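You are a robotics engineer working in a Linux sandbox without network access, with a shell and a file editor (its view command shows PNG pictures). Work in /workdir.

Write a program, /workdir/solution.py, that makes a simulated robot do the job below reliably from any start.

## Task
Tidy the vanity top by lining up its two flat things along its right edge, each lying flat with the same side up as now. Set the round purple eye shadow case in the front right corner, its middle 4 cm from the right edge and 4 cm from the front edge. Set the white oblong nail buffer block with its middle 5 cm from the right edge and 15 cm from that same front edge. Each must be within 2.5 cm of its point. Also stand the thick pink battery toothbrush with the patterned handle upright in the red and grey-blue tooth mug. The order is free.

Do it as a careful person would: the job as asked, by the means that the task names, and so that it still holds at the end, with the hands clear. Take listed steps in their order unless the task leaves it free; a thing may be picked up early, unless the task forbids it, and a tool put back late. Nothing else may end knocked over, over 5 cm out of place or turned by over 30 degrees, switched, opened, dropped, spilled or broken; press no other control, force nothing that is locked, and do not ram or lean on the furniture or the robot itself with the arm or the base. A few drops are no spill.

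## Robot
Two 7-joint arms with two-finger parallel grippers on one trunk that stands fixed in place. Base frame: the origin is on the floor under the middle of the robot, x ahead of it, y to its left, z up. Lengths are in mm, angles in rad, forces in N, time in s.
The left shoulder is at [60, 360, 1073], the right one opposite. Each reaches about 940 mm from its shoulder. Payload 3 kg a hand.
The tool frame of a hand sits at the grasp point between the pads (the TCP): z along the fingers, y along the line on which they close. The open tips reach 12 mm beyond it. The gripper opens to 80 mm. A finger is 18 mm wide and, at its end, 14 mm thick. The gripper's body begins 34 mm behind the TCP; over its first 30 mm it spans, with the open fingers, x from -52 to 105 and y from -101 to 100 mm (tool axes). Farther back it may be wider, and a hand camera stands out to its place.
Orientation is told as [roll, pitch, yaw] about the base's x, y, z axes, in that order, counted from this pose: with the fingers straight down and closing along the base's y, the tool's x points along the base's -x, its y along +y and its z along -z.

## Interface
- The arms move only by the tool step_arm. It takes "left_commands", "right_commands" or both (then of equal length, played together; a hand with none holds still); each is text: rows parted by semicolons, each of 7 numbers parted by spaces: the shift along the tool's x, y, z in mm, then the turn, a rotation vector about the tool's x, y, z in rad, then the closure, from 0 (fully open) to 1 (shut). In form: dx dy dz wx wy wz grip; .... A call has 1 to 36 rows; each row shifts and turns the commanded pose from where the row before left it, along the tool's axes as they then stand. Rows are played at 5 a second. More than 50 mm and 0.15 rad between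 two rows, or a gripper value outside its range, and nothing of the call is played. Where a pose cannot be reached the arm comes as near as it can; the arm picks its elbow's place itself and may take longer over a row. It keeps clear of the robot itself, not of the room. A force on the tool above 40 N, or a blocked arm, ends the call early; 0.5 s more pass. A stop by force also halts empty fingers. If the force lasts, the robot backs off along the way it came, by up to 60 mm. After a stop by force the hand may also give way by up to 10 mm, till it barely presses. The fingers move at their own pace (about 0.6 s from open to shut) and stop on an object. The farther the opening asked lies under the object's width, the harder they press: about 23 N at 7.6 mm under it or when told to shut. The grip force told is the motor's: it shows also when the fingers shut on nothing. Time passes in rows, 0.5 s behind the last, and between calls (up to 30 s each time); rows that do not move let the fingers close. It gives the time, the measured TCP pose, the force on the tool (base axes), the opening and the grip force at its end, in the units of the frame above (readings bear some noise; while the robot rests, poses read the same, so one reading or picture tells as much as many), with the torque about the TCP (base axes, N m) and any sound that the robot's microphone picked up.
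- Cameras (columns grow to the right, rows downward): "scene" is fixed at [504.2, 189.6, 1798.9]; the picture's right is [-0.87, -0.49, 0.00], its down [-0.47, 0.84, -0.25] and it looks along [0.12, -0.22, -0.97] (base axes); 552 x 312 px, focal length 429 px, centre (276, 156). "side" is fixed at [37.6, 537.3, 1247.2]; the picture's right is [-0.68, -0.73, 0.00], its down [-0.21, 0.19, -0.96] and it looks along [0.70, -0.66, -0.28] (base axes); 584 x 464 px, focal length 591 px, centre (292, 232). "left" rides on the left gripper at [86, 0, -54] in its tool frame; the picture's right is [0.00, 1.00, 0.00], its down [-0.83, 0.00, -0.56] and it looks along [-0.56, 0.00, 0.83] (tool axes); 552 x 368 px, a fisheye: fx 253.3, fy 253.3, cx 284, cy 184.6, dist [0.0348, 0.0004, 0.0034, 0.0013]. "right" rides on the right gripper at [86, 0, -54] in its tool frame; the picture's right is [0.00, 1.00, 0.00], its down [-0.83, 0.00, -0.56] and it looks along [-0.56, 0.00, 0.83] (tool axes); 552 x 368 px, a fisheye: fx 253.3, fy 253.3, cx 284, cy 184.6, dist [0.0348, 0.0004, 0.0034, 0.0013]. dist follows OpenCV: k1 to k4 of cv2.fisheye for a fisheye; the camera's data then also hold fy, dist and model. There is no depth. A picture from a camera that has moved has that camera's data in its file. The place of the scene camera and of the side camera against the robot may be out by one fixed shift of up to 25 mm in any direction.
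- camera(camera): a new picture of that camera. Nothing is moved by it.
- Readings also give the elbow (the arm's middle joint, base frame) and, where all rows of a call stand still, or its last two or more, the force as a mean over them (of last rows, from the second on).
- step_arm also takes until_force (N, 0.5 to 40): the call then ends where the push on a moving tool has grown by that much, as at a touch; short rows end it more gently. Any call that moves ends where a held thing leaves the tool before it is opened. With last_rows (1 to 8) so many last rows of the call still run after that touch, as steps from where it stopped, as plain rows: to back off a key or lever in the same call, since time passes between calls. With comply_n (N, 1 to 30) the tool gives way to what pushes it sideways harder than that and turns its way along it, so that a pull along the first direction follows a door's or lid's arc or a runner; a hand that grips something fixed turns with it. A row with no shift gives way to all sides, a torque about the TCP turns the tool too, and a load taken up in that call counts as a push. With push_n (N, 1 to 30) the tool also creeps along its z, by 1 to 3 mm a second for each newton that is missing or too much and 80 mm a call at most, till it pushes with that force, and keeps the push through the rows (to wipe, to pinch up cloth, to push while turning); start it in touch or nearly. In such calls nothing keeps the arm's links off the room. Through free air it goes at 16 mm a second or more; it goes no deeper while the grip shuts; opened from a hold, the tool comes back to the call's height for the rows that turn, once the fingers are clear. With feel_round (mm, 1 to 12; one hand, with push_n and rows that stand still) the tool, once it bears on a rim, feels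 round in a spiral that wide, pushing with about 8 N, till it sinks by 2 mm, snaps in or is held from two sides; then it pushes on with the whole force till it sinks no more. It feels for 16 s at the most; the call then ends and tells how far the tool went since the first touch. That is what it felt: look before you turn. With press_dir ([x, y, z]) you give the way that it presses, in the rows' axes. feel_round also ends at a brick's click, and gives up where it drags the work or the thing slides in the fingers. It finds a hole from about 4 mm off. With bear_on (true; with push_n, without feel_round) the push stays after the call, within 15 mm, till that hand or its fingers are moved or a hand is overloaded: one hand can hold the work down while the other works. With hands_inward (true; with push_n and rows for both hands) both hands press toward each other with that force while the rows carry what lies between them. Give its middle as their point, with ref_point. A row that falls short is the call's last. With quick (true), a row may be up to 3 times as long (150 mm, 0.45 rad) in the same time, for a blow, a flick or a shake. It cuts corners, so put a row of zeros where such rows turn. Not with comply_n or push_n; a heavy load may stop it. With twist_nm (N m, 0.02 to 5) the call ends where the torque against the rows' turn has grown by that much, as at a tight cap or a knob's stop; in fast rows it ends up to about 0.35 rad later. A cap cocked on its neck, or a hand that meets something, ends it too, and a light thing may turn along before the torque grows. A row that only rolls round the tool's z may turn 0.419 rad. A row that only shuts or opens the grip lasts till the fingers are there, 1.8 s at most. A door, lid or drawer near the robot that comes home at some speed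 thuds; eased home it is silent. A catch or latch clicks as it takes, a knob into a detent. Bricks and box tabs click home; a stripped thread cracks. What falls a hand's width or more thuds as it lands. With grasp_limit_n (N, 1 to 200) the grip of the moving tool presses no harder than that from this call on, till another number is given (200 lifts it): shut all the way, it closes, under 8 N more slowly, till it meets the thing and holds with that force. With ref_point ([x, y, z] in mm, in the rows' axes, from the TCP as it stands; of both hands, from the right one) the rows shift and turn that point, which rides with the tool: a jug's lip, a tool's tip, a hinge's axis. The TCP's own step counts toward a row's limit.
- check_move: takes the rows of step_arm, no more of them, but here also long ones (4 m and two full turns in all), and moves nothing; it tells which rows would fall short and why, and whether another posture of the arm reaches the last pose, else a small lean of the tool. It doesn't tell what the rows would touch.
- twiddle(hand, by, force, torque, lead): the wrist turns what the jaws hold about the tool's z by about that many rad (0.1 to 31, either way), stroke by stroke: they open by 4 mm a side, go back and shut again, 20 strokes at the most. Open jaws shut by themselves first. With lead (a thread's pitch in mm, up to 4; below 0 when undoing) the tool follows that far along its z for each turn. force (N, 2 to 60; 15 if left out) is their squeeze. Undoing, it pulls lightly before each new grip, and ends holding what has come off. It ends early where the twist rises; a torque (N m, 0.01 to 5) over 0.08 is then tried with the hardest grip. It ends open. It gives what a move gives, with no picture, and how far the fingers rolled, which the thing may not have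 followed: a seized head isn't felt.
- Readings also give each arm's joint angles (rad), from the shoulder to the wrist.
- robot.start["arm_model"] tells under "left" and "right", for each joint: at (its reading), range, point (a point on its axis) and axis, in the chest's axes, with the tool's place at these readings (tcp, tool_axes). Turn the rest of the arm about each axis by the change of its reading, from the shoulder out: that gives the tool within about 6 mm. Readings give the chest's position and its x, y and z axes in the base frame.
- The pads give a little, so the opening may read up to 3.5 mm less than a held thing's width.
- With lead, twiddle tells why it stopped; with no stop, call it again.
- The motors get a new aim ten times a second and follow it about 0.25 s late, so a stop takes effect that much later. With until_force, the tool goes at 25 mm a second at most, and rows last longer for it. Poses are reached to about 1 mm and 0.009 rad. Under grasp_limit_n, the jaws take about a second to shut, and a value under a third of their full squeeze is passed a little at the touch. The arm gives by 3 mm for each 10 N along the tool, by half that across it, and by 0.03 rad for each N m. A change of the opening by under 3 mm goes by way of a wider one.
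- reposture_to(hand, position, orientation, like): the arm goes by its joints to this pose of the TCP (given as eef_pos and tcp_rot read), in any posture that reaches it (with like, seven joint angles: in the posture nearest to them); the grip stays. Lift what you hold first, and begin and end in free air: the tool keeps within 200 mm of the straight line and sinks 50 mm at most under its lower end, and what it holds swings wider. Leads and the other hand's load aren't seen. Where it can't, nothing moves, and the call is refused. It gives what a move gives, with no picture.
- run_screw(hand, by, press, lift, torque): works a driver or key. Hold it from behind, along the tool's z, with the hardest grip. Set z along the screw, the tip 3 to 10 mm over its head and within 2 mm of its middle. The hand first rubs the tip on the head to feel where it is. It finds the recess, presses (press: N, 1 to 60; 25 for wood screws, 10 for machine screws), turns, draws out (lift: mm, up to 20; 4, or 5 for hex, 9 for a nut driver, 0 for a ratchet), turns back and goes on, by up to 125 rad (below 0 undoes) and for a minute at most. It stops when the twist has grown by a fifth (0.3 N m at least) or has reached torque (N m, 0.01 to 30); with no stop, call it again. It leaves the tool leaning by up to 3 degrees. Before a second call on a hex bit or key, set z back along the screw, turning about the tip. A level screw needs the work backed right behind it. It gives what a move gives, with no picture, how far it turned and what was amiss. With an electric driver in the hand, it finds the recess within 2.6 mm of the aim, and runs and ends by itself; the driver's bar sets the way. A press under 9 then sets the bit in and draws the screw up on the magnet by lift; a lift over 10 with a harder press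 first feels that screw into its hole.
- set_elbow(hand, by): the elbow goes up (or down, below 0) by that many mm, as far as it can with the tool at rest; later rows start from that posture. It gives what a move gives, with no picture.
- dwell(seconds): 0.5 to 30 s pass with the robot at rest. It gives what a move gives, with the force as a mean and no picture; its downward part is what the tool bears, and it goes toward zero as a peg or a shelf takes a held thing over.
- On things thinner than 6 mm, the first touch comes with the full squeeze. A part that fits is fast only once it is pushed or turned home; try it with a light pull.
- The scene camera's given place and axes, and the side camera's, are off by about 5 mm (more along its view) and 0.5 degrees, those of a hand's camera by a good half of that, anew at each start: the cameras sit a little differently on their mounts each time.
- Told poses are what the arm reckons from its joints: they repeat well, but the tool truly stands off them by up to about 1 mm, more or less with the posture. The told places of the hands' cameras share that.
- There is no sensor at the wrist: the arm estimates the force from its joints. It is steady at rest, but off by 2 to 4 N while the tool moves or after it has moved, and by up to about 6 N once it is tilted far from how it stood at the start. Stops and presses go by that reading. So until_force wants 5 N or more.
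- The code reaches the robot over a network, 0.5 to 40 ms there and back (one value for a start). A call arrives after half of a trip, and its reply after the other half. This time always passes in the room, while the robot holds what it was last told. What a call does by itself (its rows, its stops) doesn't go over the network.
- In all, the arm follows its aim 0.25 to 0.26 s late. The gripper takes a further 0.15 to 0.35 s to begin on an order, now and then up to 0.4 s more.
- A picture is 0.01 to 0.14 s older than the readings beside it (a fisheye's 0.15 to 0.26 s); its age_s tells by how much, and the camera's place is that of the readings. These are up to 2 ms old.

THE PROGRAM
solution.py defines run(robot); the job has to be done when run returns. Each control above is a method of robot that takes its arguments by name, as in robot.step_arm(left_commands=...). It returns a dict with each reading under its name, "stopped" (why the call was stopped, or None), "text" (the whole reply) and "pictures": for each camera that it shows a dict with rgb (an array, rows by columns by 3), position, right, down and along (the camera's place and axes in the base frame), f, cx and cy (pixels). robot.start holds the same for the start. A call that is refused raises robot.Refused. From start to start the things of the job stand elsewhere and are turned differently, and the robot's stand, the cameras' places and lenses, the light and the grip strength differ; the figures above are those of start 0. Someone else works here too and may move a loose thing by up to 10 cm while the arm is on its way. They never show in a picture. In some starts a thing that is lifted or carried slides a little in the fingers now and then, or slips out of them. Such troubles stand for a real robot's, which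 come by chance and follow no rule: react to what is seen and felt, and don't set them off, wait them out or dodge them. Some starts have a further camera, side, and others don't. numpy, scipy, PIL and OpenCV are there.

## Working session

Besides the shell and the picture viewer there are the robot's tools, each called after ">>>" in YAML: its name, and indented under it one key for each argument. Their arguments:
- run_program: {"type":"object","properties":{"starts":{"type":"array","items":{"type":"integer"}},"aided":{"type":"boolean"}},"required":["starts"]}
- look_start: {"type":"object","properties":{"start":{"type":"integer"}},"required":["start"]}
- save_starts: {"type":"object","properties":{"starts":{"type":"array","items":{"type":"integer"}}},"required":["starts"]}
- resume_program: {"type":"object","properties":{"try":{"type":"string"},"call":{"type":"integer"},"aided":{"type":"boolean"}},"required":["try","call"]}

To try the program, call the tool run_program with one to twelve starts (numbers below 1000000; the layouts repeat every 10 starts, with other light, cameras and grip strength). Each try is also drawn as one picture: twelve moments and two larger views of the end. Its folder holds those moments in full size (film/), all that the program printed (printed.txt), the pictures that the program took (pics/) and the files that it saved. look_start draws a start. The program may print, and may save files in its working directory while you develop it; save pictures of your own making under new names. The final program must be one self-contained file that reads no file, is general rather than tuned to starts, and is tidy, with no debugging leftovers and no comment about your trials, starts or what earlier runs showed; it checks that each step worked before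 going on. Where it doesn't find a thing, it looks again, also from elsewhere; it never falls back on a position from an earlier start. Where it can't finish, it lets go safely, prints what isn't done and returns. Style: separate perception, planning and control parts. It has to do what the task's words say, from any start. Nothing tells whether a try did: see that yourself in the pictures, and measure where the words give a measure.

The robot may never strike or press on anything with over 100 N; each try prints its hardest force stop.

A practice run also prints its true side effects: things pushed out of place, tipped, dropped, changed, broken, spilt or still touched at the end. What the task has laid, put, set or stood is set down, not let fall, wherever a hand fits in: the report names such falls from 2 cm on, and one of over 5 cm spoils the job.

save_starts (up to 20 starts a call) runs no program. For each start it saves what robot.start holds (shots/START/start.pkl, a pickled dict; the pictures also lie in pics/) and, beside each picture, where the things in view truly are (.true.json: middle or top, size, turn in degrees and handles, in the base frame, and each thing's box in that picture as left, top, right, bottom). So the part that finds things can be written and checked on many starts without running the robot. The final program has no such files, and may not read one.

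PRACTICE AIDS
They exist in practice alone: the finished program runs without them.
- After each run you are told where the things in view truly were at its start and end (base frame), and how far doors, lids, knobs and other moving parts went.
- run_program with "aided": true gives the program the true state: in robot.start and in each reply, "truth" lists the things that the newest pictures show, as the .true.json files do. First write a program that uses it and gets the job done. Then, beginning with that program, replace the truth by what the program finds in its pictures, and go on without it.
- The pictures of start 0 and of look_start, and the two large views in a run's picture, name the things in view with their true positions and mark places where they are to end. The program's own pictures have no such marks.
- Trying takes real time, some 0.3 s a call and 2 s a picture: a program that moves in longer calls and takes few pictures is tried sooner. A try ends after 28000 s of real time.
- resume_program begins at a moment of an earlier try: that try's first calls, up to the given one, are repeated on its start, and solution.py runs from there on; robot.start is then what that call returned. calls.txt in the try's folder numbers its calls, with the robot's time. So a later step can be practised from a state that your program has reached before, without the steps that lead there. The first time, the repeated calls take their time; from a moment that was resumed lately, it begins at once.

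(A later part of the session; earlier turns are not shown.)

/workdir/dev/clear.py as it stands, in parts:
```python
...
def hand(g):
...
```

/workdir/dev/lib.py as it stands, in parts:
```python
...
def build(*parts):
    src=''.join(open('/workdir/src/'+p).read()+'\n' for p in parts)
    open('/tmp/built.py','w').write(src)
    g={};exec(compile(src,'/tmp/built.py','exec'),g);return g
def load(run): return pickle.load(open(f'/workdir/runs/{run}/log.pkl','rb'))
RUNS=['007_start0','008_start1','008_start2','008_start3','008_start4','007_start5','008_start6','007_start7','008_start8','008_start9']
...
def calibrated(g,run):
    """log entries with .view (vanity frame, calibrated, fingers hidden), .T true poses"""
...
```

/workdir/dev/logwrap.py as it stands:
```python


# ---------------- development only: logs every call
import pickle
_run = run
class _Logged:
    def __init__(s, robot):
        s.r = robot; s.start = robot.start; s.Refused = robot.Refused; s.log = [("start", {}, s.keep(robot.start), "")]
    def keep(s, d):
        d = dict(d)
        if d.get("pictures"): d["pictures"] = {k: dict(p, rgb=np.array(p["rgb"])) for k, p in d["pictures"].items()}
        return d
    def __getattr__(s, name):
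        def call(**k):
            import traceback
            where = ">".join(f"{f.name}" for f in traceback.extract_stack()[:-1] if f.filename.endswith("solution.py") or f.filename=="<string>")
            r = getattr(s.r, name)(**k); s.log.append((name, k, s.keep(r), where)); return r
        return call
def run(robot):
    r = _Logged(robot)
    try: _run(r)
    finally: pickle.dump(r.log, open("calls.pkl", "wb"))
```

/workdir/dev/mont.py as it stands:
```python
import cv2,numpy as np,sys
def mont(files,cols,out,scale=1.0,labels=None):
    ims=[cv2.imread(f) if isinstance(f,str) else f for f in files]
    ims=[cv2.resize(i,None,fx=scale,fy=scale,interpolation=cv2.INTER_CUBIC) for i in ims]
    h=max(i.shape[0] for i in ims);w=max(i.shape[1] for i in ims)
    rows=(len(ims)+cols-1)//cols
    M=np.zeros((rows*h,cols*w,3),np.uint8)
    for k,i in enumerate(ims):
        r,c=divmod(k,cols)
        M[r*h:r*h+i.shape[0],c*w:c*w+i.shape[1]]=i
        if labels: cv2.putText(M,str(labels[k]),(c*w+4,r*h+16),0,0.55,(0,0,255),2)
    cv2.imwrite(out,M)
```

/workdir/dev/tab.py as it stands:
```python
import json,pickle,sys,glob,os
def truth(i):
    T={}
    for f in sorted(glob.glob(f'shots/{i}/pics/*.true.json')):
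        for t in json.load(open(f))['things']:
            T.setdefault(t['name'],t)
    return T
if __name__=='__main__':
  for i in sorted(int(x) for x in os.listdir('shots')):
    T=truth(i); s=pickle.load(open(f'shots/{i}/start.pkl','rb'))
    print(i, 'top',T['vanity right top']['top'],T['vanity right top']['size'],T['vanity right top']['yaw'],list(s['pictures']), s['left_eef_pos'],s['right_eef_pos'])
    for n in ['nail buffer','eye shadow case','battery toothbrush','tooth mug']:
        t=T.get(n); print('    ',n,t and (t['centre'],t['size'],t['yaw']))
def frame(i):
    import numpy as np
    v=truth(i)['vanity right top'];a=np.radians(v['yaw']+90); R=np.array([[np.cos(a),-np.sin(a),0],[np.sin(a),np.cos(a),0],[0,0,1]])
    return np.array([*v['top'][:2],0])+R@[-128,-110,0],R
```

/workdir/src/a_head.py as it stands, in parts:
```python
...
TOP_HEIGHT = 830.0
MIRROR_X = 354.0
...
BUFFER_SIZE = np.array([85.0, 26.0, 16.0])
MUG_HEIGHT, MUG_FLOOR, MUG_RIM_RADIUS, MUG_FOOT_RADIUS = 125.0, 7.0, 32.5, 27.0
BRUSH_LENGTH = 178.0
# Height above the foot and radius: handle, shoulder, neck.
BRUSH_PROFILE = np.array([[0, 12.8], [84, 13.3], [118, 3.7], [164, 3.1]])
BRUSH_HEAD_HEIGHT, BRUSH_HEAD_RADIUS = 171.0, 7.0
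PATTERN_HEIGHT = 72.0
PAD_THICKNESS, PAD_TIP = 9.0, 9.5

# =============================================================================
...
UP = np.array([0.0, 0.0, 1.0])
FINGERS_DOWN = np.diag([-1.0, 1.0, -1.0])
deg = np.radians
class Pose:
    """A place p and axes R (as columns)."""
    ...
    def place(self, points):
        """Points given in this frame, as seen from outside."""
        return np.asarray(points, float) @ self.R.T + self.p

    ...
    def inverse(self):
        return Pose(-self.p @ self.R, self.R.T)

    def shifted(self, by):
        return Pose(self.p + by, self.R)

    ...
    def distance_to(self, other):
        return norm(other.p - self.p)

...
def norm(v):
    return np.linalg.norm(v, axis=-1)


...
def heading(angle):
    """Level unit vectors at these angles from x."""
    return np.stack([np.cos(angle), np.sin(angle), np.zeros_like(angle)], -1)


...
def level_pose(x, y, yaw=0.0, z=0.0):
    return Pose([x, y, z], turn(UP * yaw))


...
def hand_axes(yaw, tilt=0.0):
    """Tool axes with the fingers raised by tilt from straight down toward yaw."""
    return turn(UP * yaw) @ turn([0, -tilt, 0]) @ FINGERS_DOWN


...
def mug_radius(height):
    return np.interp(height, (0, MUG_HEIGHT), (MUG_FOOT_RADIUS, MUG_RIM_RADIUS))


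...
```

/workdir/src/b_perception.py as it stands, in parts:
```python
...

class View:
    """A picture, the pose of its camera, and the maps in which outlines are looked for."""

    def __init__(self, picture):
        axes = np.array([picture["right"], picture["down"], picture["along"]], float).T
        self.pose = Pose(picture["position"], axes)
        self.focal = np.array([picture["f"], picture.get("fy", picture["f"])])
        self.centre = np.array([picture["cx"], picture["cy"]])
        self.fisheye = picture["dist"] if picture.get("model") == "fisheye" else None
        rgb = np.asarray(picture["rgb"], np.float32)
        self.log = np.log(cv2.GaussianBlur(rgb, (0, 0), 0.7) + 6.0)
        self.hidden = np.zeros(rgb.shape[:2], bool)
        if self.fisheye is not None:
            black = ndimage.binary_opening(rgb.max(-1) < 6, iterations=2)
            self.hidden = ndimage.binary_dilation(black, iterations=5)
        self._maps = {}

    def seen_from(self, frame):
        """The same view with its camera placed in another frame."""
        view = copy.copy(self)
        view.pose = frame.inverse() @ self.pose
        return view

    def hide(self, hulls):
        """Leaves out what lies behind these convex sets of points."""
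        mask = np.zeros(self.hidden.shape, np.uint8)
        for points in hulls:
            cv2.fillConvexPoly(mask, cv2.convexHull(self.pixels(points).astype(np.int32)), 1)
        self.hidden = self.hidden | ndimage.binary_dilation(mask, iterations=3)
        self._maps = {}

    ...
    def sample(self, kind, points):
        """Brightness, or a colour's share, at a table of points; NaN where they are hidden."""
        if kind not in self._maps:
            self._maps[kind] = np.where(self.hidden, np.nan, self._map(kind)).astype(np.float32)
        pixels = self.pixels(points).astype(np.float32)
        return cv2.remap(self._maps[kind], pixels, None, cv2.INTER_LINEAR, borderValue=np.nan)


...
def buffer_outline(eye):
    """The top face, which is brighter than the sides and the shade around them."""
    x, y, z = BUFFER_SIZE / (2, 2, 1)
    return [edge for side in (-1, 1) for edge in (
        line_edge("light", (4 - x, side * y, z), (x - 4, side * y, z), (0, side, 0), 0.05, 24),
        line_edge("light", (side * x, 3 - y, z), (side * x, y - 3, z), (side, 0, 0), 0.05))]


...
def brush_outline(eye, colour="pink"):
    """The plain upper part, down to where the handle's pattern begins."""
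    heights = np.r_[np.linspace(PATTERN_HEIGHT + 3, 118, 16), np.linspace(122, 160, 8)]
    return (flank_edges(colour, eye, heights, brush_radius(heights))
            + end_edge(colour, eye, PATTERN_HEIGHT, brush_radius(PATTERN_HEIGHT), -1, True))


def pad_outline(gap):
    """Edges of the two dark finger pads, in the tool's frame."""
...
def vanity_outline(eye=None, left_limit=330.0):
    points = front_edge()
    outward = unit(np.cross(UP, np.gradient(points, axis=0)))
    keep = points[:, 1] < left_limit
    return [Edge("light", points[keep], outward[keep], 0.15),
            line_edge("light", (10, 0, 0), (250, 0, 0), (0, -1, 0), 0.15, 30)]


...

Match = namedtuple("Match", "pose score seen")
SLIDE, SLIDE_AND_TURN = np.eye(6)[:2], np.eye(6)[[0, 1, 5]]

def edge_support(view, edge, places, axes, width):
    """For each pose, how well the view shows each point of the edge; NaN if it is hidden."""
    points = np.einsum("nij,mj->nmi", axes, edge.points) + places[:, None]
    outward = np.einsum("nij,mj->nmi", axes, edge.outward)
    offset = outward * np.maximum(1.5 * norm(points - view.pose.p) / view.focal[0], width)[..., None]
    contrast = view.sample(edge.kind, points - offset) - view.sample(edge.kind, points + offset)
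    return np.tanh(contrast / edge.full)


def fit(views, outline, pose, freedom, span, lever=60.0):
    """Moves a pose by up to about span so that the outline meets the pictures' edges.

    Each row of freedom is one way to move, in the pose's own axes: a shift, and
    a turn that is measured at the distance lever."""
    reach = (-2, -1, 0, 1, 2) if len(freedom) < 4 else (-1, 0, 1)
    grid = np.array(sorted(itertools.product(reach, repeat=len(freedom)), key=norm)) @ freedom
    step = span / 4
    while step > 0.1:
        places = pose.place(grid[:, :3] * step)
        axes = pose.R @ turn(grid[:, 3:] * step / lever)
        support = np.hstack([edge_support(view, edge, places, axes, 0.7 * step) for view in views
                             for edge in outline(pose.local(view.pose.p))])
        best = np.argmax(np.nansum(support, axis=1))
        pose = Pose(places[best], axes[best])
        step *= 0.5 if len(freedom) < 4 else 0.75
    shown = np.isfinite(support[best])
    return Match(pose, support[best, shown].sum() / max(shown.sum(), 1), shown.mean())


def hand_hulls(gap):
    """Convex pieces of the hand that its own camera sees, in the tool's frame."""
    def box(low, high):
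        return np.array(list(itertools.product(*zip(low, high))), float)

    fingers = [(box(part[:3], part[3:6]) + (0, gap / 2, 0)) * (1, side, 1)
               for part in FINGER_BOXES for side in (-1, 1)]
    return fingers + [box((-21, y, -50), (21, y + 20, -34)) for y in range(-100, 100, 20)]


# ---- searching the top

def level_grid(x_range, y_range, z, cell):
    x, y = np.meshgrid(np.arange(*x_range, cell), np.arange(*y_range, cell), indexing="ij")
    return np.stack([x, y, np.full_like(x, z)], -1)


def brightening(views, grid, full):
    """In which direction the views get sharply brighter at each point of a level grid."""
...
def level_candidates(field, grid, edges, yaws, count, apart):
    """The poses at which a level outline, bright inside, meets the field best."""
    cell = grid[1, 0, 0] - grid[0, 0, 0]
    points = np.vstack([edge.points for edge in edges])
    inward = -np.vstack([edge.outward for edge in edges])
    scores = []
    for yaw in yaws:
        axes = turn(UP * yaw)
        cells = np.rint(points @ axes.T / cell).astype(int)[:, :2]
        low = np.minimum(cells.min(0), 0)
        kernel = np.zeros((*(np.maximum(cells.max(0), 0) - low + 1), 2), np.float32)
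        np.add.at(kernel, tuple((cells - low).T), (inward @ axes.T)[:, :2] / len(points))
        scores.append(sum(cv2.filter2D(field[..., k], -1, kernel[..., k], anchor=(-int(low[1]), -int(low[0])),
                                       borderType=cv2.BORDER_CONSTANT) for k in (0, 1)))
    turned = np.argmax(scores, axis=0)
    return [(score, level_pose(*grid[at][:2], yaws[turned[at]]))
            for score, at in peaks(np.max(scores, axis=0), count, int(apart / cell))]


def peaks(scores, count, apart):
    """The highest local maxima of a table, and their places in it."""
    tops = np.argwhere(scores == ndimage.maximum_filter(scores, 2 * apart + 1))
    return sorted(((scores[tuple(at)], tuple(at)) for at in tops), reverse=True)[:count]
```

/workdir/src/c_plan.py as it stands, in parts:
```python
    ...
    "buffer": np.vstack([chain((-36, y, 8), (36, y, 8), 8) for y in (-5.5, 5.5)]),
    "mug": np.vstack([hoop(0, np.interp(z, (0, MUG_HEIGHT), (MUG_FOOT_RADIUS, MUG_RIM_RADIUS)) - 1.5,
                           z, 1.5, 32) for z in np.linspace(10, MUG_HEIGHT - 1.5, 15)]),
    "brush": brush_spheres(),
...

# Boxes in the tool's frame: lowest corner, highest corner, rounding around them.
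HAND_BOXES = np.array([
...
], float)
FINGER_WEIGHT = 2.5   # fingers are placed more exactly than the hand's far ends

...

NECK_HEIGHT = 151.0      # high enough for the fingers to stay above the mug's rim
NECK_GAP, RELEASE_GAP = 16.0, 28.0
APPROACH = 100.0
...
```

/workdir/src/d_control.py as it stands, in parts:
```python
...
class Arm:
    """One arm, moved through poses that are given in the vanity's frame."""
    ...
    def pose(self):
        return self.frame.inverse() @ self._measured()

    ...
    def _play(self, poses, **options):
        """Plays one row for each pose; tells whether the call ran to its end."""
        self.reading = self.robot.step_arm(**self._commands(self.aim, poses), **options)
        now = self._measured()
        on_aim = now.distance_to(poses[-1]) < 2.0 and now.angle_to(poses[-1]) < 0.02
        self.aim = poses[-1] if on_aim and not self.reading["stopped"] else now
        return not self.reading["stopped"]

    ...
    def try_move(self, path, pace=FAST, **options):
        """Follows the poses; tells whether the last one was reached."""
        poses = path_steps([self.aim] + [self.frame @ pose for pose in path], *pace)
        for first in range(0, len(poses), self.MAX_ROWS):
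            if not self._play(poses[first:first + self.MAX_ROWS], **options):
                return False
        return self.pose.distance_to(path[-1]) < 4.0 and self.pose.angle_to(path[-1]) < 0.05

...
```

>>> run_program:
  starts: [7,5]
  aided: true

```text
start 7: the program crashed; ended at 2 s after 2 calls; force stops 0; side effects: none; picture: runs/010_start7/film.png
truly, at the start (base frame, mm): nail buffer middle [377.0, 488.0, 838.0], turned -45.0 degrees; vanity right top top [459.0, 531.0, 830.0], turned -45.0 degrees; eye shadow case middle [439.0, 650.0, 835.0], turned 130.0 degrees; battery toothbrush middle [494.0, 787.0, 919.0], turned -45.0 degrees; tooth mug middle [538.0, 719.0, 893.0], turned -45.0 degrees; mouth rinse bottle flip lid middle [598.0, 611.0, 1000.0], turned to -0.0 degrees (shut 0.0, open 150.0); toothbrush middle [549.0, 585.0, 938.0], turned -120.0 degrees; toothbrush middle [536.0, 597.0, 938.0], turned -140.0 degrees; toothbrush middle [528.0, 612.0, 938.0], turned -161.0 degrees; toothbrush middle [566.0, 579.0, 938.0], turned -96.0 degrees; toothbrush middle [583.0, 580.0, 938.0], turned -77.0 degrees; toothbrush middle [561.0, 672.0, 938.0], turned 105.0 degrees; toothbrush middle [619.0, 637.0, 938.0], turned 12.0 degrees; deodorant can cap middle [793.0, 231.0, 961.0], turned -35.0 degrees; toothpaste tube middle [544.0, 639.0, 920.0], turned 30.0 degrees; mouth rinse bottle middle [598.0, 611.0, 917.0], turned -45.0 degrees
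truly, at the end (base frame, mm): nail buffer middle [377.0, 488.0, 838.0], turned -45.0 degrees; vanity right top top [459.0, 531.0, 830.0], turned -45.0 degrees; eye shadow case middle [439.0, 650.0, 835.0], turned 130.0 degrees; battery toothbrush middle [494.0, 787.0, 919.0], turned -45.0 degrees; tooth mug middle [538.0, 719.0, 893.0], turned -45.0 degrees; deodorant can cap middle [793.0, 231.0, 961.0], turned -35.0 degrees; lotion bottle pump middle [738.0, 348.0, 993.0], slid to -0.0 (shut 0.0, open 13.0); sun spray bottle cap middle [853.0, 163.0, 946.0], turned -45.0 degrees; deodorant can cap middle [728.0, 287.0, 856.0], turned -45.0 degrees
truly, parts that move: mouth rinse bottle flip lid turns from 0 (shut) to 150 (open) degrees: -0 at the start, -0 to -0 on the way, -0 at the end; lotion bottle pump slides from 0 (shut) to 13 (open) mm: -0 at the start, -0 to -0 on the way, -0 at the end
[[-2.86234, 2.86234], [-1.72788, 1.72788], [-2.86234, 2.86234], [0.10472, 3.03687], [-2.86234, 2.86234], [-0.57596, 3.12414], [-3.64774, 2.07694]]
left [ 0.2 -0.6 -0.4] 2.1
Traceback (most recent call last):
  File "solution.py", line 577, in run
    try: _run(r)
         ~~~~^^^
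  File "solution.py", line 553, in run
    r=robot.camera(camera=k);print('  cam',r['t'],np.array(r[k+'_eef_pos'])-g.p)
                                           ~^^^^^
KeyError: 't'

start 5: the program crashed; ended at 2 s after 2 calls; force stops 0; side effects: none; picture: runs/010_start5/film.png
truly, at the start (base frame, mm): nail buffer middle [402.0, 59.0, 838.0], turned -90.0 degrees; vanity right top top [500.0, -50.0, 830.0], turned -90.0 degrees; eye shadow case middle [506.0, 41.0, 835.0], turned 95.0 degrees; battery toothbrush middle [706.0, 107.0, 919.0], turned -90.0 degrees; tooth mug middle [689.0, 28.0, 893.0], turned -90.0 degrees; lotion bottle pump middle [567.0, -376.0, 993.0], slid to -0.0 (shut 0.0, open 13.0); lotion bottle pump middle [666.0, -368.0, 1033.0], slid to -0.0 (shut 0.0, open 13.0); mouth rinse bottle flip lid middle [654.0, -91.0, 1000.0], turned to -0.0 degrees (shut 0.0, open 150.0); toothbrush middle [610.0, -91.0, 938.0], turned -141.0 degrees; toothbrush middle [623.0, -103.0, 938.0], turned -122.0 degrees; toothbrush middle [602.0, -74.0, 938.0], turned -165.0 degrees; toothbrush middle [601.0, -58.0, 938.0], turned 175.0 degrees; toothbrush middle [606.0, -41.0, 938.0], turned 153.0 degrees; toothbrush middle [688.0, -88.0, 938.0], turned -33.0 degrees; mouth rinse bottle middle [654.0, -91.0, 917.0], turned -90.0 degrees; deodorant can cap middle [524.0, -498.0, 961.0], turned -80.0 degrees
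truly, at the end (base frame, mm): nail buffer middle [402.0, 59.0, 838.0], turned -90.0 degrees; vanity right top top [500.0, -50.0, 830.0], turned -90.0 degrees; eye shadow case middle [506.0, 41.0, 835.0], turned 95.0 degrees; battery toothbrush middle [706.0, 107.0, 919.0], turned -90.0 degrees; tooth mug middle [689.0, 28.0, 893.0], turned -90.0 degrees; lotion bottle pump middle [567.0, -376.0, 993.0], slid to -0.0 (shut 0.0, open 13.0); lotion bottle pump middle [666.0, -368.0, 1033.0], slid to -0.0 (shut 0.0, open 13.0); mouth rinse bottle flip lid middle [654.0, -91.0, 1000.0], turned to -0.0 degrees (shut 0.0, open 150.0); toothbrush middle [610.0, -91.0, 938.0], turned -141.0 degrees; toothbrush middle [623.0, -103.0, 938.0], turned -122.0 degrees; toothbrush middle [602.0, -74.0, 938.0], turned -165.0 degrees; toothbrush middle [601.0, -58.0, 938.0], turned 175.0 degrees; toothbrush middle [606.0, -41.0, 938.0], turned 153.0 degrees; toothbrush middle [688.0, -88.0, 938.0], turned -33.0 degrees; mouth rinse bottle middle [654.0, -91.0, 917.0], turned -90.0 degrees; deodorant can cap middle [524.0, -498.0, 961.0], turned -80.0 degrees
truly, parts that move: lotion bottle pump slides from 0 (shut) to 13 (open) mm: -0 at the start, -0 to -0 on the way, -0 at the end; mouth rinse bottle flip lid turns from 0 (shut) to 150 (open) degrees: -0 at the start, -0 to -0 on the way, -0 at the end
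[[-2.86234, 2.86234], [-1.72788, 1.72788], [-2.86234, 2.86234], [0.10472, 3.03687], [-2.86234, 2.86234], [-0.57596, 3.12414], [-3.64774, 2.07694]]
left [-0.5  0.1  0. ] 1.9
Traceback (most recent call last):
  File "solution.py", line 577, in run
    try: _run(r)
         ~~~~^^^
  File "solution.py", line 553, in run
    r=robot.camera(camera=k);print('  cam',r['t'],np.array(r[k+'_eef_pos'])-g.p)
                                           ~^^^^^
KeyError: 't'
```

```bash
cd /workdir; cat > dev/settle.py <<'E'
def run(robot):
    np.set_printoptions(legacy="1.25",precision=2,suppress=True)
    A={k:Arm(robot,k) for k in('left','right')}
    def cp(p): return Pose(p['position'],np.array([p['right'],p['down'],p['along']]).T)
    for k,y in(('left',230),('right',-230)):
        a=A[k];M=a.pose.inverse()@cp(robot.start['pictures'][k]);print(M.p)
        for g in (Pose((300,y,1200),hand_axes(0)),Pose((330,y*1.5,1150),hand_axes(np.sign(y)*.7))):
            a.try_move([g]);print(k,a.pose.p-g.p,a.reading['t'])
            for i in range(3):
                if i<2: r=robot.camera(camera=k);print('  cam',(cp(r['pictures'][k])@M.inverse()).p-g.p)
                a._play([g]);print('  row',a.reading['t'],a.pose.p-g.p)
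            robot.camera(camera='scene')
    print(list(r))
E
cat src/a_head.py src/c_plan.py src/d_control.py dev/settle.py dev/logwrap.py > solution.py
```

```text
(no output)
```

>>> run_program:
  starts: [7]
  aided: true

```text
start 7: the program ran to its end; ended at 19 s after 28 calls; force stops 0; side effects: none; picture: runs/011_start7/film.png
truly, at the start (base frame, mm): nail buffer middle [377.0, 488.0, 838.0], turned -45.0 degrees; vanity right top top [459.0, 531.0, 830.0], turned -45.0 degrees; eye shadow case middle [439.0, 650.0, 835.0], turned 130.0 degrees; battery toothbrush middle [494.0, 787.0, 919.0], turned -45.0 degrees; tooth mug middle [538.0, 719.0, 893.0], turned -45.0 degrees; mouth rinse bottle flip lid middle [598.0, 611.0, 1000.0], turned to -0.0 degrees (shut 0.0, open 150.0); toothbrush middle [549.0, 585.0, 938.0], turned -120.0 degrees; toothbrush middle [536.0, 597.0, 938.0], turned -140.0 degrees; toothbrush middle [528.0, 612.0, 938.0], turned -161.0 degrees; toothbrush middle [566.0, 579.0, 938.0], turned -96.0 degrees; toothbrush middle [583.0, 580.0, 938.0], turned -77.0 degrees; toothbrush middle [561.0, 672.0, 938.0], turned 105.0 degrees; toothbrush middle [619.0, 637.0, 938.0], turned 12.0 degrees; deodorant can cap middle [793.0, 231.0, 961.0], turned -35.0 degrees; toothpaste tube middle [544.0, 639.0, 920.0], turned 30.0 degrees; mouth rinse bottle middle [598.0, 611.0, 917.0], turned -45.0 degrees
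truly, at the end (base frame, mm): nail buffer middle [377.0, 488.0, 838.0], turned -45.0 degrees; vanity right top top [459.0, 531.0, 830.0], turned -45.0 degrees; eye shadow case middle [439.0, 650.0, 835.0], turned 130.0 degrees; battery toothbrush middle [494.0, 787.0, 919.0], turned -45.0 degrees; tooth mug middle [538.0, 719.0, 893.0], turned -45.0 degrees; bathroom door handle middle [429.0, -596.0, 1000.0], turned to -0.0 degrees (shut 0.0, open 40.0); bathroom door middle [636.0, -388.0, 993.0], turned to 0.0 degrees (shut 0.0, open 84.0); toothbrush middle [549.0, 585.0, 938.0], turned -120.0 degrees; toothbrush middle [536.0, 597.0, 938.0], turned -140.0 degrees; toothbrush middle [528.0, 612.0, 938.0], turned -161.0 degrees; toothbrush middle [566.0, 579.0, 938.0], turned -96.0 degrees; toothbrush middle [583.0, 580.0, 938.0], turned -77.0 degrees; mouth rinse bottle flip lid middle [598.0, 611.0, 1000.0], turned to -0.0 degrees (shut 0.0, open 150.0); lotion bottle pump middle [738.0, 348.0, 993.0], slid to -0.0 (shut 0.0, open 13.0); toothpaste tube middle [544.0, 639.0, 920.0], turned 30.0 degrees; mouth rinse bottle middle [598.0, 611.0, 917.0], turned -45.0 degrees
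truly, parts that move: mouth rinse bottle flip lid turns from 0 (shut) to 150 (open) degrees: -0 at the start, -0 to -0 on the way, -0 at the end; lotion bottle pump slides from 0 (shut) to 13 (open) mm: -0 at the start, -0 to -0 on the way, -0 at the end; bathroom door turns from 0 (shut) to 84 (open) degrees: 0 at the start, 0 to 0 on the way, 0 at the end; eye shadow case lid turns from 0 (shut) to 125 (open) degrees: -0 at the start, -0 to -0 on the way, -0 at the end; bathroom door bolt slides from 0 (shut) to 36 (open) mm: 0 at the start, 0 to 0 on the way, 0 at the end; bathroom door handle turns from 0 (shut) to 40 (open) degrees: -0 at the start, -0 to -0 on the way, -0 at the end
[ 87.2   0.  -55.2]
left [ 0.2 -0.6 -0.4] 2.1
  cam [ 0.3  -0.72 -0.26]
  row 2.9 [ 0.5 -0.3  0. ]
  cam [ 0.49 -0.41  0.16]
  row 3.6 [ 0.5 -0.3  0. ]
  row 4.4 [ 0.5 -0.3  0. ]
left [-0.4 -0.1  0.6] 6.1
  cam [-0.7   0.7   0.57]
  row 6.9 [-0.2 -0.2  0.6]
  cam [-0.58  0.51  0.61]
  row 7.6 [-0.2 -0.2  0.6]
  row 8.3 [-0.2 -0.2  0.6]
[ 86.8   0.6 -54. ]
right [1.2 0.6 0.7] 11.7
  cam [1.12 0.37 0.48]
  row 13.2 [0.1 0.1 0.6]
  cam [ 0.08 -0.32  0.26]
  row 13.9 [0.  0.  0.5]
  row 14.6 [0.  0.  0.5]
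right [ 0.6 -0.2 -0.1] 16.4
  cam [-0.18 -0.64 -0.33]
  row 17.1 [0.6 0.1 0. ]
  cam [-0.21 -0.57 -0.18]
  row 17.9 [0.6 0.1 0. ]
  row 18.6 [0.6 0.1 0. ]
['stopped', 'text', 'taken', 'truth', 'pictures']
```

```bash
cd /workdir; cat > /tmp/t.py <<'E'
import sys,time; sys.path.insert(0,'/workdir/dev')
from lib import *
from tab import frame
g=build('a_head.py','b_perception.py','c_plan.py');globals().update(g)
np.set_printoptions(precision=2,suppress=True,linewidth=200)
def handpose(s,k): return Pose(s[k+'_eef_pos'],Rotation.from_euler('xyz',s[k+'_tcp_rot']).as_matrix()@FINGERS_DOWN)
def cp(p): return Pose(p['position'],np.array([p['right'],p['down'],p['along']]).T)
cam=Pose([86,0,-54],np.array([[0,1,0],[-.8266,0,-.5628],[-.5628,0,.8266]]).T)
A=[];S=[]
for i in range(40):
    s=pickle.load(open(f'shots/{i}/start.pkl','rb'))
    for k in('left','right'):
        p=s['pictures'][k];M=handpose(s,k).inverse()@cp(p);A.append([*M.p,*np.degrees(Rotation.from_matrix(cam.R.T@M.R).as_rotvec()),p['f'],p['cx'],p['cy']])
    S.append([*s['left_eef_pos'],*s['right_eef_pos'],*s['left_tcp_rot'],*s['right_tcp_rot']])
A=np.array(A);print(A.mean(0),A.std(0),A[:6],sep='\n');S=np.array(S);print(S.min(0),S.max(0),S[7::10],sep='\n')
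C=pickle.load(open('runs/011_start7/calls.pkl','rb'))
ims=[];
for n,k,r,w in C:
    if n=='camera': ims.append(r['pictures'][k['camera']]['rgb'][...,::-1].copy())
mont([ims[i] for i in(1,2,4,7,10,11)],3,'dev/z.png')
print(C[1][2]['text']);print(C[2][2]['text'],C[2][2]['taken'])
E
python /tmp/t.py
```

```text
[ 86.27   0.01 -54.46   0.03   0.01   0.   253.3  284.   184.6 ]
[0.69 0.64 0.56 0.06 0.05 0.07 0.   0.   0.  ]
[[ 85.06   0.29 -55.22   0.07   0.05   0.06 253.3  284.   184.6 ]
 [ 85.5    0.2  -53.9    0.01   0.01   0.02 253.3  284.   184.6 ]
 [ 87.5    0.01 -55.1    0.11   0.08   0.13 253.3  284.   184.6 ]
 [ 87.1    0.3  -53.9    0.11   0.06   0.17 253.3  284.   184.6 ]
 [ 85.5   -0.3  -54.8   -0.04  -0.07   0.   253.3  284.   184.6 ]
 [ 85.6   -0.2  -54.     0.02  -0.08   0.03 253.3  284.   184.6 ]]
[ 331.3   100.8  1166.2   476.4  -375.2  1169.9    -0.     -0.     -0.     -0.01   -0.     -0.  ]
[ 639.5   509.   1274.2   613.     91.2  1272.9     0.      0.      0.01    0.      0.      0.01]
[[ 449.   482.5 1268.8  476.4   91.2 1169.9    0.     0.     0.     0.     0.     0. ]
 [ 352.3  429.6 1178.8  476.8   88.8 1234.9    0.     0.     0.     0.     0.     0. ]
 [ 331.3  470.  1253.2  484.8   20.  1233.8    0.     0.     0.     0.     0.     0. ]
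 [ 377.6  509.  1197.   478.6   80.3 1209.     0.     0.     0.     0.     0.     0. ]]
t: 2.1
left_eef_pos: [300.2, 229.4, 1199.6]
left_tcp_rot: [0.004, -0.002, 0.002]
left_contact_force: [1.2, 1.6, -1.6]
left_torque: [-0.38, 0.14, 0.16]
left_finger_gap: 80.0
left_grip_force: 0.0
left_joint angles: [-0.012, -0.979, 0.316, 2.492, 0.257, 1.602, 0.178]
left_elbow: [-158.1, 331.9, 1314.0]
right_eef_pos: [476.5, 91.3, 1169.9]
right_tcp_rot: [0.0, 0.0, 0.0]
right_contact_force: [1.0, 0.6, 1.0]
right_torque: [-0.04, 0.08, 0.0]
right_finger_gap: 80.0
right_grip_force: 0.1
right_joint angles: [0.747, 0.166, 0.086, 1.602, -0.014, 1.375, 0.834]
right_elbow: [153.0, -264.1, 1371.0]
left joints allow a turn about the tool's z of: [5.411, -2.443]
chest position: [0.1, 0.1, 1073.1]
chest axes: [[1.0, 0.0, -0.0001], [0.0, 1.0, -0.0001], [0.0001, 0.0001, 1.0]]
taken 
```

View /workdir/dev/z.png

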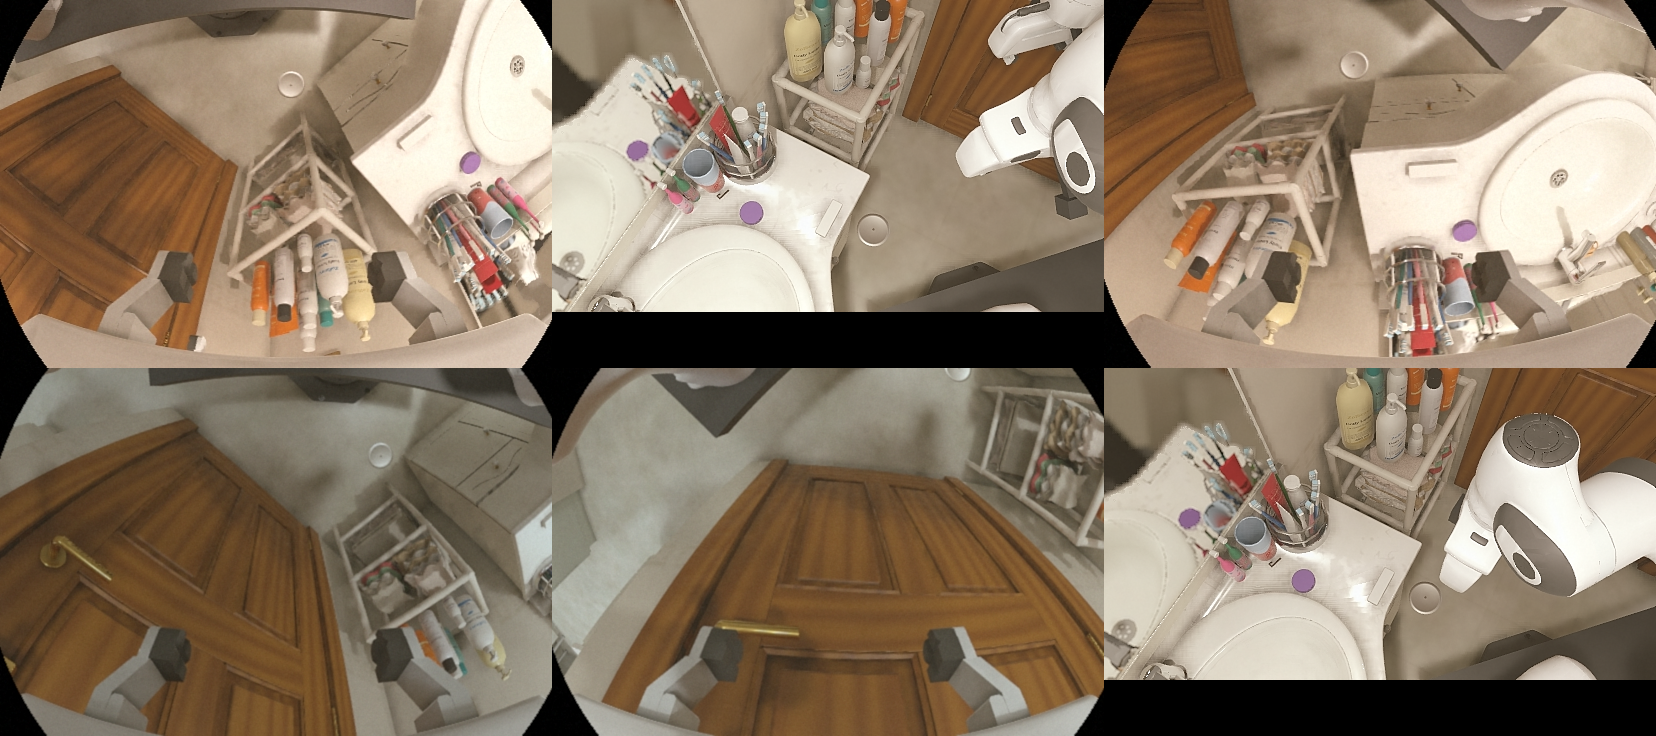

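```bash
cd /workdir; python - <<'E'
s=open('src/b_perception.py').read()
head=s[:s.index('\n\ndef hand_hulls(gap):')]
head=head.replace('''    def __init__(self, picture):
        axes = np.array([picture["right"], picture["down"], picture["along"]], float).T
        self.pose = Pose(picture["position"], axes)
''','''    def __init__(self, picture):
        self.pose = camera_pose(picture)
''').replace('''class View:
''','''def camera_pose(picture):
    return Pose(picture["position"], np.array([picture[k] for k in ("right", "down", "along")]).T)


class View:
''')
head=head.replace('''Match = namedtuple("Match", "pose score seen")
SLIDE, SLIDE_AND_TURN''','''Match = namedtuple("Match", "pose score seen")   # seen: the share of the outline that is in view
SHIFT, SLIDE, SLIDE_AND_TURN''').replace("= np.eye(6)[:2], np.eye(6)[[0, 1, 5]]","= np.eye(6)[:3], np.eye(6)[:2], np.eye(6)[[0, 1, 5]]")
tail=s[s.index('\n\n# ---- searching the top'):]
mid='''

def weight(match):
    return match.score * np.sqrt(match.seen)


# ---- the hands' cameras

def box_corners(low, high):
    return np.array(list(itertools.product(*zip(low, high))), float)


def hand_hulls(gap):
    """Convex pieces of the hand that its own camera sees, in the tool's frame."""
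    fingers = [(box_corners(part[:3], part[3:6]) + (0, gap / 2, 0)) * (1, side, 1)
               for part in FINGER_BOXES for side in (-1, 1)]
    return fingers + [box_corners((-21, y, -50), (21, y + 20, -34)) for y in range(-100, 100, 20)]


class HandCamera:
    """A hand's camera.  Its true seat follows from where it sees the open finger pads."""

    def __init__(self, picture, hand):
        self.told = self.seat = hand.inverse() @ camera_pose(picture)
        self.pad_matches = []

    def _calibrate(self, view, gap):
        starts = [Pose(self.told.R[:, 2] * by) for by in (-6, 0, 6)]
        self.pad_matches.append(max((fit([view], lambda eye: pad_outline(gap), start, SHIFT, 5.0)
                                     for start in starts), key=weight))
        bar = max(0.6, max(match.score for match in self.pad_matches) - 0.08)
        shifts = [match.pose.p for match in self.pad_matches if match.score >= bar]
        if shifts:
            self.seat = self.told.shifted(-np.median(shifts, axis=0))

    def view(self, picture, hand, gap):
        """The picture as a view in the frame in which the hand's pose is given."""
        view = View(picture)
        if gap > 78.0 and len(self.pad_matches) < 6:
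            view.pose = self.told
            self._calibrate(view, gap)
        view.pose = self.seat
        view.hide(hand_hulls(gap))
        return view.seen_from(hand.inverse())
'''
end='''

def find_vanity(hand_views, fixed_views):
    """The vanity's frame in the frame of the views, or None if it is not clearly seen."""
    grid = level_grid((0, 1200), (-900, 1100), TOP_HEIGHT, 8.0)
    field = brightening(hand_views + fixed_views, grid, 0.04)
    starts = level_candidates(field, grid, vanity_outline(left_limit=1010.0),
                              deg(np.arange(-90, 90, 2.5)), 5, 60.0)
    matches = sorted((fit(hand_views, vanity_outline, start, SLIDE_AND_TURN, 20.0, 200.0)
                      for start in starts), key=weight, reverse=True)
    best = matches[0]
    rivals = [weight(match) for match in matches if match.pose.distance_to(best.pose) > 30.0]
    print("vanity", best.score, best.seen, weight(best), rivals)  # DEV
    return best.pose if best.score > 0.55 and weight(best) > 1.2 * max(rivals, default=0) else None


def vanity_correction(views):
    """The vanity's true frame within the frame that these close views are given in."""
    match = fit(views, vanity_outline, Pose([0, 0, 0]), SLIDE_AND_TURN, 16.0, 200.0)
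    return match.pose if match.score > 0.5 else Pose([0, 0, 0])


# ---- the things

# marks: the colours that are met on the way to points on a thing's axis, by height.
Looks = namedtuple("Looks", "outline freedom marks least_score")
LOOKS = {
    "buffer": Looks(buffer_outline, SLIDE_AND_TURN, None, 0.45),
    "case": Looks(case_outline, SLIDE, [("purple", 12)], 0.4),
    "mug": Looks(mug_outline, SLIDE,
                 [("red", 8), ("red", 22), ("grey-blue", 90), ("grey-blue", 115)], 0.35),
    "brush": Looks(brush_outline, SLIDE, [("pale pink", 20), ("pale pink", 45), ("pink", 80),
                                          ("pink", 95), ("pink", 110), ("pink", 135)], 0.45),
    "green brush": Looks(lambda eye: brush_outline(eye, "green"), SLIDE,
                         [("green", 80), ("green", 95), ("green", 110)], 0.45),
}
SEARCH_AREA = (-60.0, MIRROR_X - 6), (-40.0, 400.0)


def candidates(views, name):
    """Rough poses at which a thing may lie or stand on the top."""
    if LOOKS[name].marks is None:
        grid = level_grid(*SEARCH_AREA, BUFFER_SIZE[2], 1.5)
        return level_candidates(brightening(views, grid, 0.015), grid, buffer_outline(None),
                                deg(np.arange(0, 180, 4.0)), 5, 12.0)
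    grid = level_grid(*SEARCH_AREA, 0.0, 3.0)
    share = sum(np.nan_to_num(view.sample(kind, grid + UP * z))
                for kind, z in LOOKS[name].marks for view in views)
    return [Pose(grid[at]) for at in peaks(ndimage.gaussian_filter(share, 2.5), 3, 4)]


def refit(views, name, pose, span=10.0):
    return fit(views, LOOKS[name].outline, pose, LOOKS[name].freedom, span)


def sound(name, match):
    return match.score > LOOKS[name].least_score and match.seen > 0.3


def find(views, name):
    """The pose of a thing anywhere on the top, or None."""
    matches = [refit(views, name, start, 16.0) for start in candidates(views, name)]
    best = max(matches, key=weight)
    print("  find", name, best.pose.p[:2].round(1), np.round([best.score, best.seen], 2))  # DEV
    return best.pose if sound(name, best) else None


def follow(views, name, pose):
    """The finer pose of a thing if the newest view still shows it there, else None."""
    newest = refit(views[-1:], name, pose)
    print("  follow", name, (newest.pose.p - pose.p)[:2].round(1), np.round([newest.score, newest.seen], 2))  # DEV
    if not sound(name, newest) or newest.pose.distance_to(pose) > 9.0:
        return None
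    return refit(views, name, newest.pose).pose if len(views) > 1 else newest.pose


def brush_in_mug(views, mug):
    """Whether at least two views show the pink neck rising from the mug at one place."""
    grid = level_grid((-30, 31), (-30, 31), 0.0, 1.5) + mug.p
    pink = [np.mean([np.nan_to_num(view.sample("pink", grid + UP * z)) for z in (134, 144, 154)], 0)
            for view in views]
    print("  in mug", np.sort(pink, axis=0)[-2].max())  # DEV
    return np.sort(pink, axis=0)[-2].max() > 0.4


def held_brush(view, hand, held):
    """The brush's pose in the hand: it may have slid along itself or swung about the pads."""
    freedom = np.array([[0, 0, 1, 0, 0, 0], [-1, 0, 0, 0, 1, 0], [0, 1, 0, 1, 0, 0]], float)
    match = fit([view.seen_from(hand)], brush_outline, held, freedom, 24.0, NECK_HEIGHT)
    print("  held", match.pose.place(UP * 89).round(1), np.round([match.score, match.seen], 2))  # DEV
    return match.pose if sound("brush", match) else None


def brush_hulls(pose):
    """Convex pieces of the brush at this pose."""
    rings = [heading(deg(np.arange(0, 360, 30.0))) * (radius + 2) + UP * z for z, radius in BRUSH_PROFILE]
    return [pose.place(np.vstack(pair)) for pair in zip(rings, rings[1:])]
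'''
tail=tail.replace('''    return [(score, level_pose(*grid[at][:2], yaws[turned[at]]))
            for score, at in peaks(np.max(scores, axis=0), count, int(apart / cell))]''','''    return [level_pose(*grid[at][:2], yaws[turned[at]], grid[at][2] - points[0, 2])
            for at in peaks(np.max(scores, axis=0), count, int(apart / cell))]''')
tail=tail.replace('''    """The highest local maxima of a table, and their places in it."""''','''    """The places of a table's highest local maxima."""''').replace('''    return sorted(((scores[tuple(at)], tuple(at)) for at in tops), reverse=True)[:count]''','''    return [tuple(at) for at in tops[np.argsort(-scores[tuple(tops.T)])[:count]]]''')
s=head+mid+tail+end
s=s.replace("offset = outward * np.maximum(1.5 * norm(points - view.pose.p) / view.focal[0], width)[..., None]","pixel = norm(points - view.pose.p) / view.focal[0]\n    offset = outward * np.maximum(1.7 * pixel, width)[..., None]")
s=s.replace("edge_support(view, edge, places, axes, 0.7 * step)","edge_support(view, edge, places, axes, max(0.7 * step, 1.3))")
open('src/b_perception.py','w').write(s)

# move the hand's boxes and the neck height to the head
a=open('src/a_head.py').read();c=open('src/c_plan.py').read()
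i=c.index("# Boxes in the tool's frame");j=c.index("FINGER_WEIGHT")
boxes=c[i:j];c=c[:i]+c[j:]
nh="NECK_HEIGHT = 151.0      # high enough for the fingers to stay above the mug's rim\n"
c=c.replace(nh,"")
a=a.replace("PATTERN_HEIGHT = 72.0\nPAD_THICKNESS, PAD_TIP = 9.0, 9.5\n","PATTERN_HEIGHT = 73.5    # the handle is patterned up to here\nNECK_HEIGHT = 151.0      # gripped here, the fingers stay above the mug's rim\n\n"+boxes+"PAD_THICKNESS, PAD_TIP = 9.0, 9.5\n")
a=a.replace("[[0, 12.8], [84, 13.3], [118, 3.7], [164, 3.1]]","[[0, 12.5], [84, 12.8], [118, 3.4], [164, 2.9]]").replace("125.0, 7.0, 32.5, 27.0","125.0, 5.0, 32.0, 26.5")
c=c.replace("np.interp(z, (0, MUG_HEIGHT), (MUG_FOOT_RADIUS, MUG_RIM_RADIUS)) - 1.5,\n                           z, 1.5, 32) for z in","mug_radius(z) - 1.5, z, 1.5, 32)\n                      for z in")
open('src/a_head.py','w').write(a);open('src/c_plan.py','w').write(c)
E
cat > /tmp/t.py <<'E'
import sys,time; sys.path.insert(0,'/workdir/dev')
from lib import *
g=build('a_head.py','b_perception.py','c_plan.py');globals().update(g)
g['print']=lambda *a:None
np.set_printoptions(precision=2,suppress=True,linewidth=200)
for run in RUNS:
    L=calibrated(g,run)
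    S=[l for l in L if l['tag']=='survey']
    for name,grp in (('first',S[:3]),('last',S[3:]),('back',[l for l in L if l['tag']=='back'])):
        if not grp: continue
        T={}
        for l in L[:L.index(grp[-1])+1] if 0 else [x for x in L[:[id(y) for y in L].index(id(grp[-1]))+1]]: T.update(l['T'])
        V=[l['view'] for l in grp];out=''
        for n in LOOKS:
            t=time.time();ms=sorted([refit(V,n,s,16.) for s in candidates(V,n)],key=weight,reverse=True);b=ms[0]
            c=T[n][0] if n in T else np.array([336,237,0])
            r=max([m.score for m in ms if m.pose.distance_to(b.pose)>15],default=0)
            out+=f'| {n[:3]} {b.pose.p[0]-c[0]:5.1f} {b.pose.p[1]-c[1]:5.1f} {b.score:.2f} {b.seen:.1f} {r:.2f}'
        print(run[4:],name.ljust(5),out)
E
time python /tmp/t.py
```

```text
start0 first | buf  -0.2   1.4 0.92 1.0 0.63| cas   1.9  -1.2 0.59 1.0 0.01| mug  -1.6   3.8 0.46 0.6 0.04| bru   2.0   0.0 0.85 0.2 0.12| gre  -0.9   2.0 0.81 0.4 0.32
start0 back  | buf   1.8   2.7 0.82 0.9 0.77| cas  -0.4  -0.9 0.88 0.4 0.06| mug   1.9   1.1 0.66 1.0 0.08| bru   0.9   1.6 0.86 1.0 0.15| gre   0.8   1.8 0.75 1.0 0.18
start1 first | buf  -3.0   2.6 0.68 1.0 0.47| cas   0.1   1.1 0.69 0.9 0.09| mug   3.8   2.4 0.53 0.7 0.06| bru  -1.0   2.0 0.87 0.4 0.09| gre   2.8   2.5 0.81 0.5 0.24
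start1 last  | buf  -2.4   0.7 0.81 0.9 0.62| cas  -0.4  -0.9 0.74 1.0 0.02| mug  -1.2  -0.8 0.51 0.7 0.05| bru  18.0   1.5 0.32 0.4 0.00| gre  -0.1  -0.1 0.88 0.5 0.25
start1 back  | buf  -0.4   4.0 0.82 0.9 0.76| cas  -3.4   0.6 0.90 0.4 0.05| mug  -5.2   0.9 0.51 1.0 0.10| bru  -6.8   0.4 0.67 1.0 0.15| gre  -9.4   1.6 0.55 1.0 0.17
start2 first | buf  -0.2  -2.7 0.86 1.0 0.54| cas   1.8  -5.0 0.64 1.0 0.09| mug   7.4  -1.1 0.66 0.9 0.06| bru   1.6  -3.5 0.76 0.6 0.06| gre   7.1  -1.6 0.71 0.8 0.31
start2 last  | buf -30.6 -36.3 0.50 0.9 0.50| cas   1.6  -2.1 0.38 1.0 0.03| mug   7.5  -0.6 0.54 0.9 0.03| bru  17.0  -2.4 0.19 0.8 0.00| gre   7.1  -1.0 0.69 0.8 0.27
start2 back  | buf -29.4 -42.9 0.77 0.8 0.69| cas  -2.9   4.0 0.89 0.3 0.07| mug   1.8  -1.9 0.50 1.0 0.06| bru  -1.0   0.5 0.71 1.0 0.16| gre  -4.2   1.5 0.56 1.0 0.17
start3 first | buf  -2.6   2.9 0.64 1.0 0.58| cas  -1.2   0.8 0.81 1.0 0.12| mug  -1.2   1.0 0.57 0.8 0.05| bru  -2.9   0.5 0.83 0.6 0.12| gre   4.0   2.0 0.79 0.7 0.27
start3 last  | buf  -4.8   1.0 0.72 0.9 0.66| cas  -2.5   0.4 0.77 1.0 0.01| mug  -4.2   2.8 0.47 0.8 0.05| bru  19.0   3.9 0.22 0.7 0.00| gre   0.2   1.1 0.81 0.7 0.28
start3 back  | buf  -3.1   1.4 0.80 0.9 0.76| cas  -2.1  -3.5 0.87 0.4 0.08| mug  -1.4   0.0 0.67 1.0 0.08| bru  -2.2   0.1 0.85 1.0 0.16| gre  -1.9  -0.1 0.73 1.0 0.18
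start4 first | buf  -3.4   1.0 0.82 1.0 0.50| cas  -1.9   1.2 0.75 1.0 0.09| mug  -4.2   5.5 0.51 0.7 0.04| bru  -5.4   3.6 0.84 0.4 0.03| gre   0.6   5.5 0.85 0.6 0.26
start4 last  | buf  -3.1   2.1 0.67 1.0 0.61| cas  -1.0  -0.6 0.80 1.0 0.01| mug -10.2   6.1 0.37 0.7 0.04| bru  18.0   6.0 0.25 0.6 0.00| gre  -1.9   5.2 0.85 0.5 0.25
start4 back  | buf  -0.4  -2.3 0.82 1.0 0.73| cas  -1.9  -6.6 0.88 0.4 0.06| mug  -1.0  -3.5 0.57 1.0 0.05| bru  -0.2  -2.6 0.82 1.0 0.16| gre  -1.8  -2.5 0.70 1.0 0.19
start5 first | buf   0.1   2.4 0.92 1.0 0.67| cas   1.9   2.1 0.80 1.0 0.01| mug  -1.2   4.9 0.39 0.5 0.06| bru   7.2   3.2 0.89 0.2 0.13| gre  12.2   3.5 0.70 0.4 0.30
start5 back  | buf   2.9   3.8 0.79 0.9 0.73| cas   0.1   2.8 0.90 0.4 0.06| mug   3.6  -0.5 0.48 1.0 0.07| bru  -1.5   2.5 0.64 1.0 0.15| gre  -3.4   3.4 0.54 1.0 0.15
start6 first | buf -30.4 -46.2 0.53 1.0 0.53| cas   1.6  -3.5 0.68 1.0 0.09| mug   1.8  -3.2 0.50 0.7 0.05| bru   6.2  -3.0 0.86 0.5 0.07| gre   8.5  -2.5 0.82 0.6 0.27
start6 last  | buf  -1.3  -1.3 0.63 0.9 0.70| cas  -1.2  -1.8 0.47 1.0 0.02| mug  -1.2  -1.2 0.45 0.8 0.06| bru  22.5  -0.6 0.21 0.6 0.00| gre   6.9  -2.0 0.72 0.6 0.26
start6 back  | buf   0.7  -1.4 0.80 0.9 0.76| cas  -2.4  -2.1 0.90 0.4 0.07| mug   2.5  -3.9 0.49 1.0 0.10| bru  -0.8  -1.4 0.70 1.0 0.16| gre  -4.0  -0.6 0.55 1.0 0.17
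start7 first | buf  -2.0   0.3 0.83 1.0 0.68| cas   0.1   0.8 0.83 0.8 0.01| mug   5.0   3.9 0.58 0.5 0.06| bru -29.4 -157.3 0.17 0.5 0.01| gre   9.2   2.1 0.74 0.3 0.34
start7 back  | buf 152.7  38.3 0.66 1.0 0.65| cas  -2.2  -5.9 0.77 0.4 0.07| mug   2.8  -1.9 0.46 1.0 0.10| bru  -2.1   1.5 0.67 1.0 0.16| gre  -5.1   2.8 0.55 1.0 0.14
start8 first | buf  -1.4  -0.1 0.81 1.0 0.60| cas   1.2  -0.4 0.83 1.0 0.13| mug  -1.2  -0.6 0.51 0.8 0.04| bru   0.9   0.0 0.78 0.6 0.07| gre   4.0  -0.2 0.74 0.8 0.29
start8 last  | buf  -2.2   0.5 0.61 1.0 0.63| cas  -0.5  -0.8 0.76 1.0 0.02| mug  -4.2  -0.6 0.43 0.8 0.06| bru -20.0  40.0 0.10 0.8 0.00| gre   1.5  -1.0 0.70 0.8 0.26
start8 back  | buf   0.7   0.4 0.71 0.9 0.77| cas  -2.8  -5.8 0.90 0.4 0.09| mug   3.5  -3.0 0.54 1.0 0.06| bru   1.1  -0.8 0.80 1.0 0.16| gre  -0.6  -0.2 0.61 1.0 0.18
start9 first | buf  32.8 173.6 0.45 1.0 0.41| cas  -0.4   1.5 0.76 1.0 0.15| mug  -1.2   2.2 0.52 0.8 0.05| bru  -1.2   1.9 0.81 0.5 0.13| gre   4.5   3.2 0.75 0.7 0.25
start9 last  | buf  -3.8   2.6 0.76 0.9 0.67| cas  -1.9   1.5 0.80 1.0 0.01| mug  -4.2   3.5 0.43 0.8 0.05| bru -22.8  46.9 0.09 0.8 0.00| gre   2.0   1.9 0.81 0.7 0.27
start9 back  | buf   3.5  -2.0 0.76 0.9 0.75| cas   1.0  -3.1 0.89 0.4 0.05| mug  12.2  -0.8 0.44 1.0 0.08| bru   6.9   0.8 0.88 1.0 0.16| gre   6.8   0.0 0.87 1.0 0.18
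real	0m51.863s
user	0m51.154s
sys	0m0.592s
```

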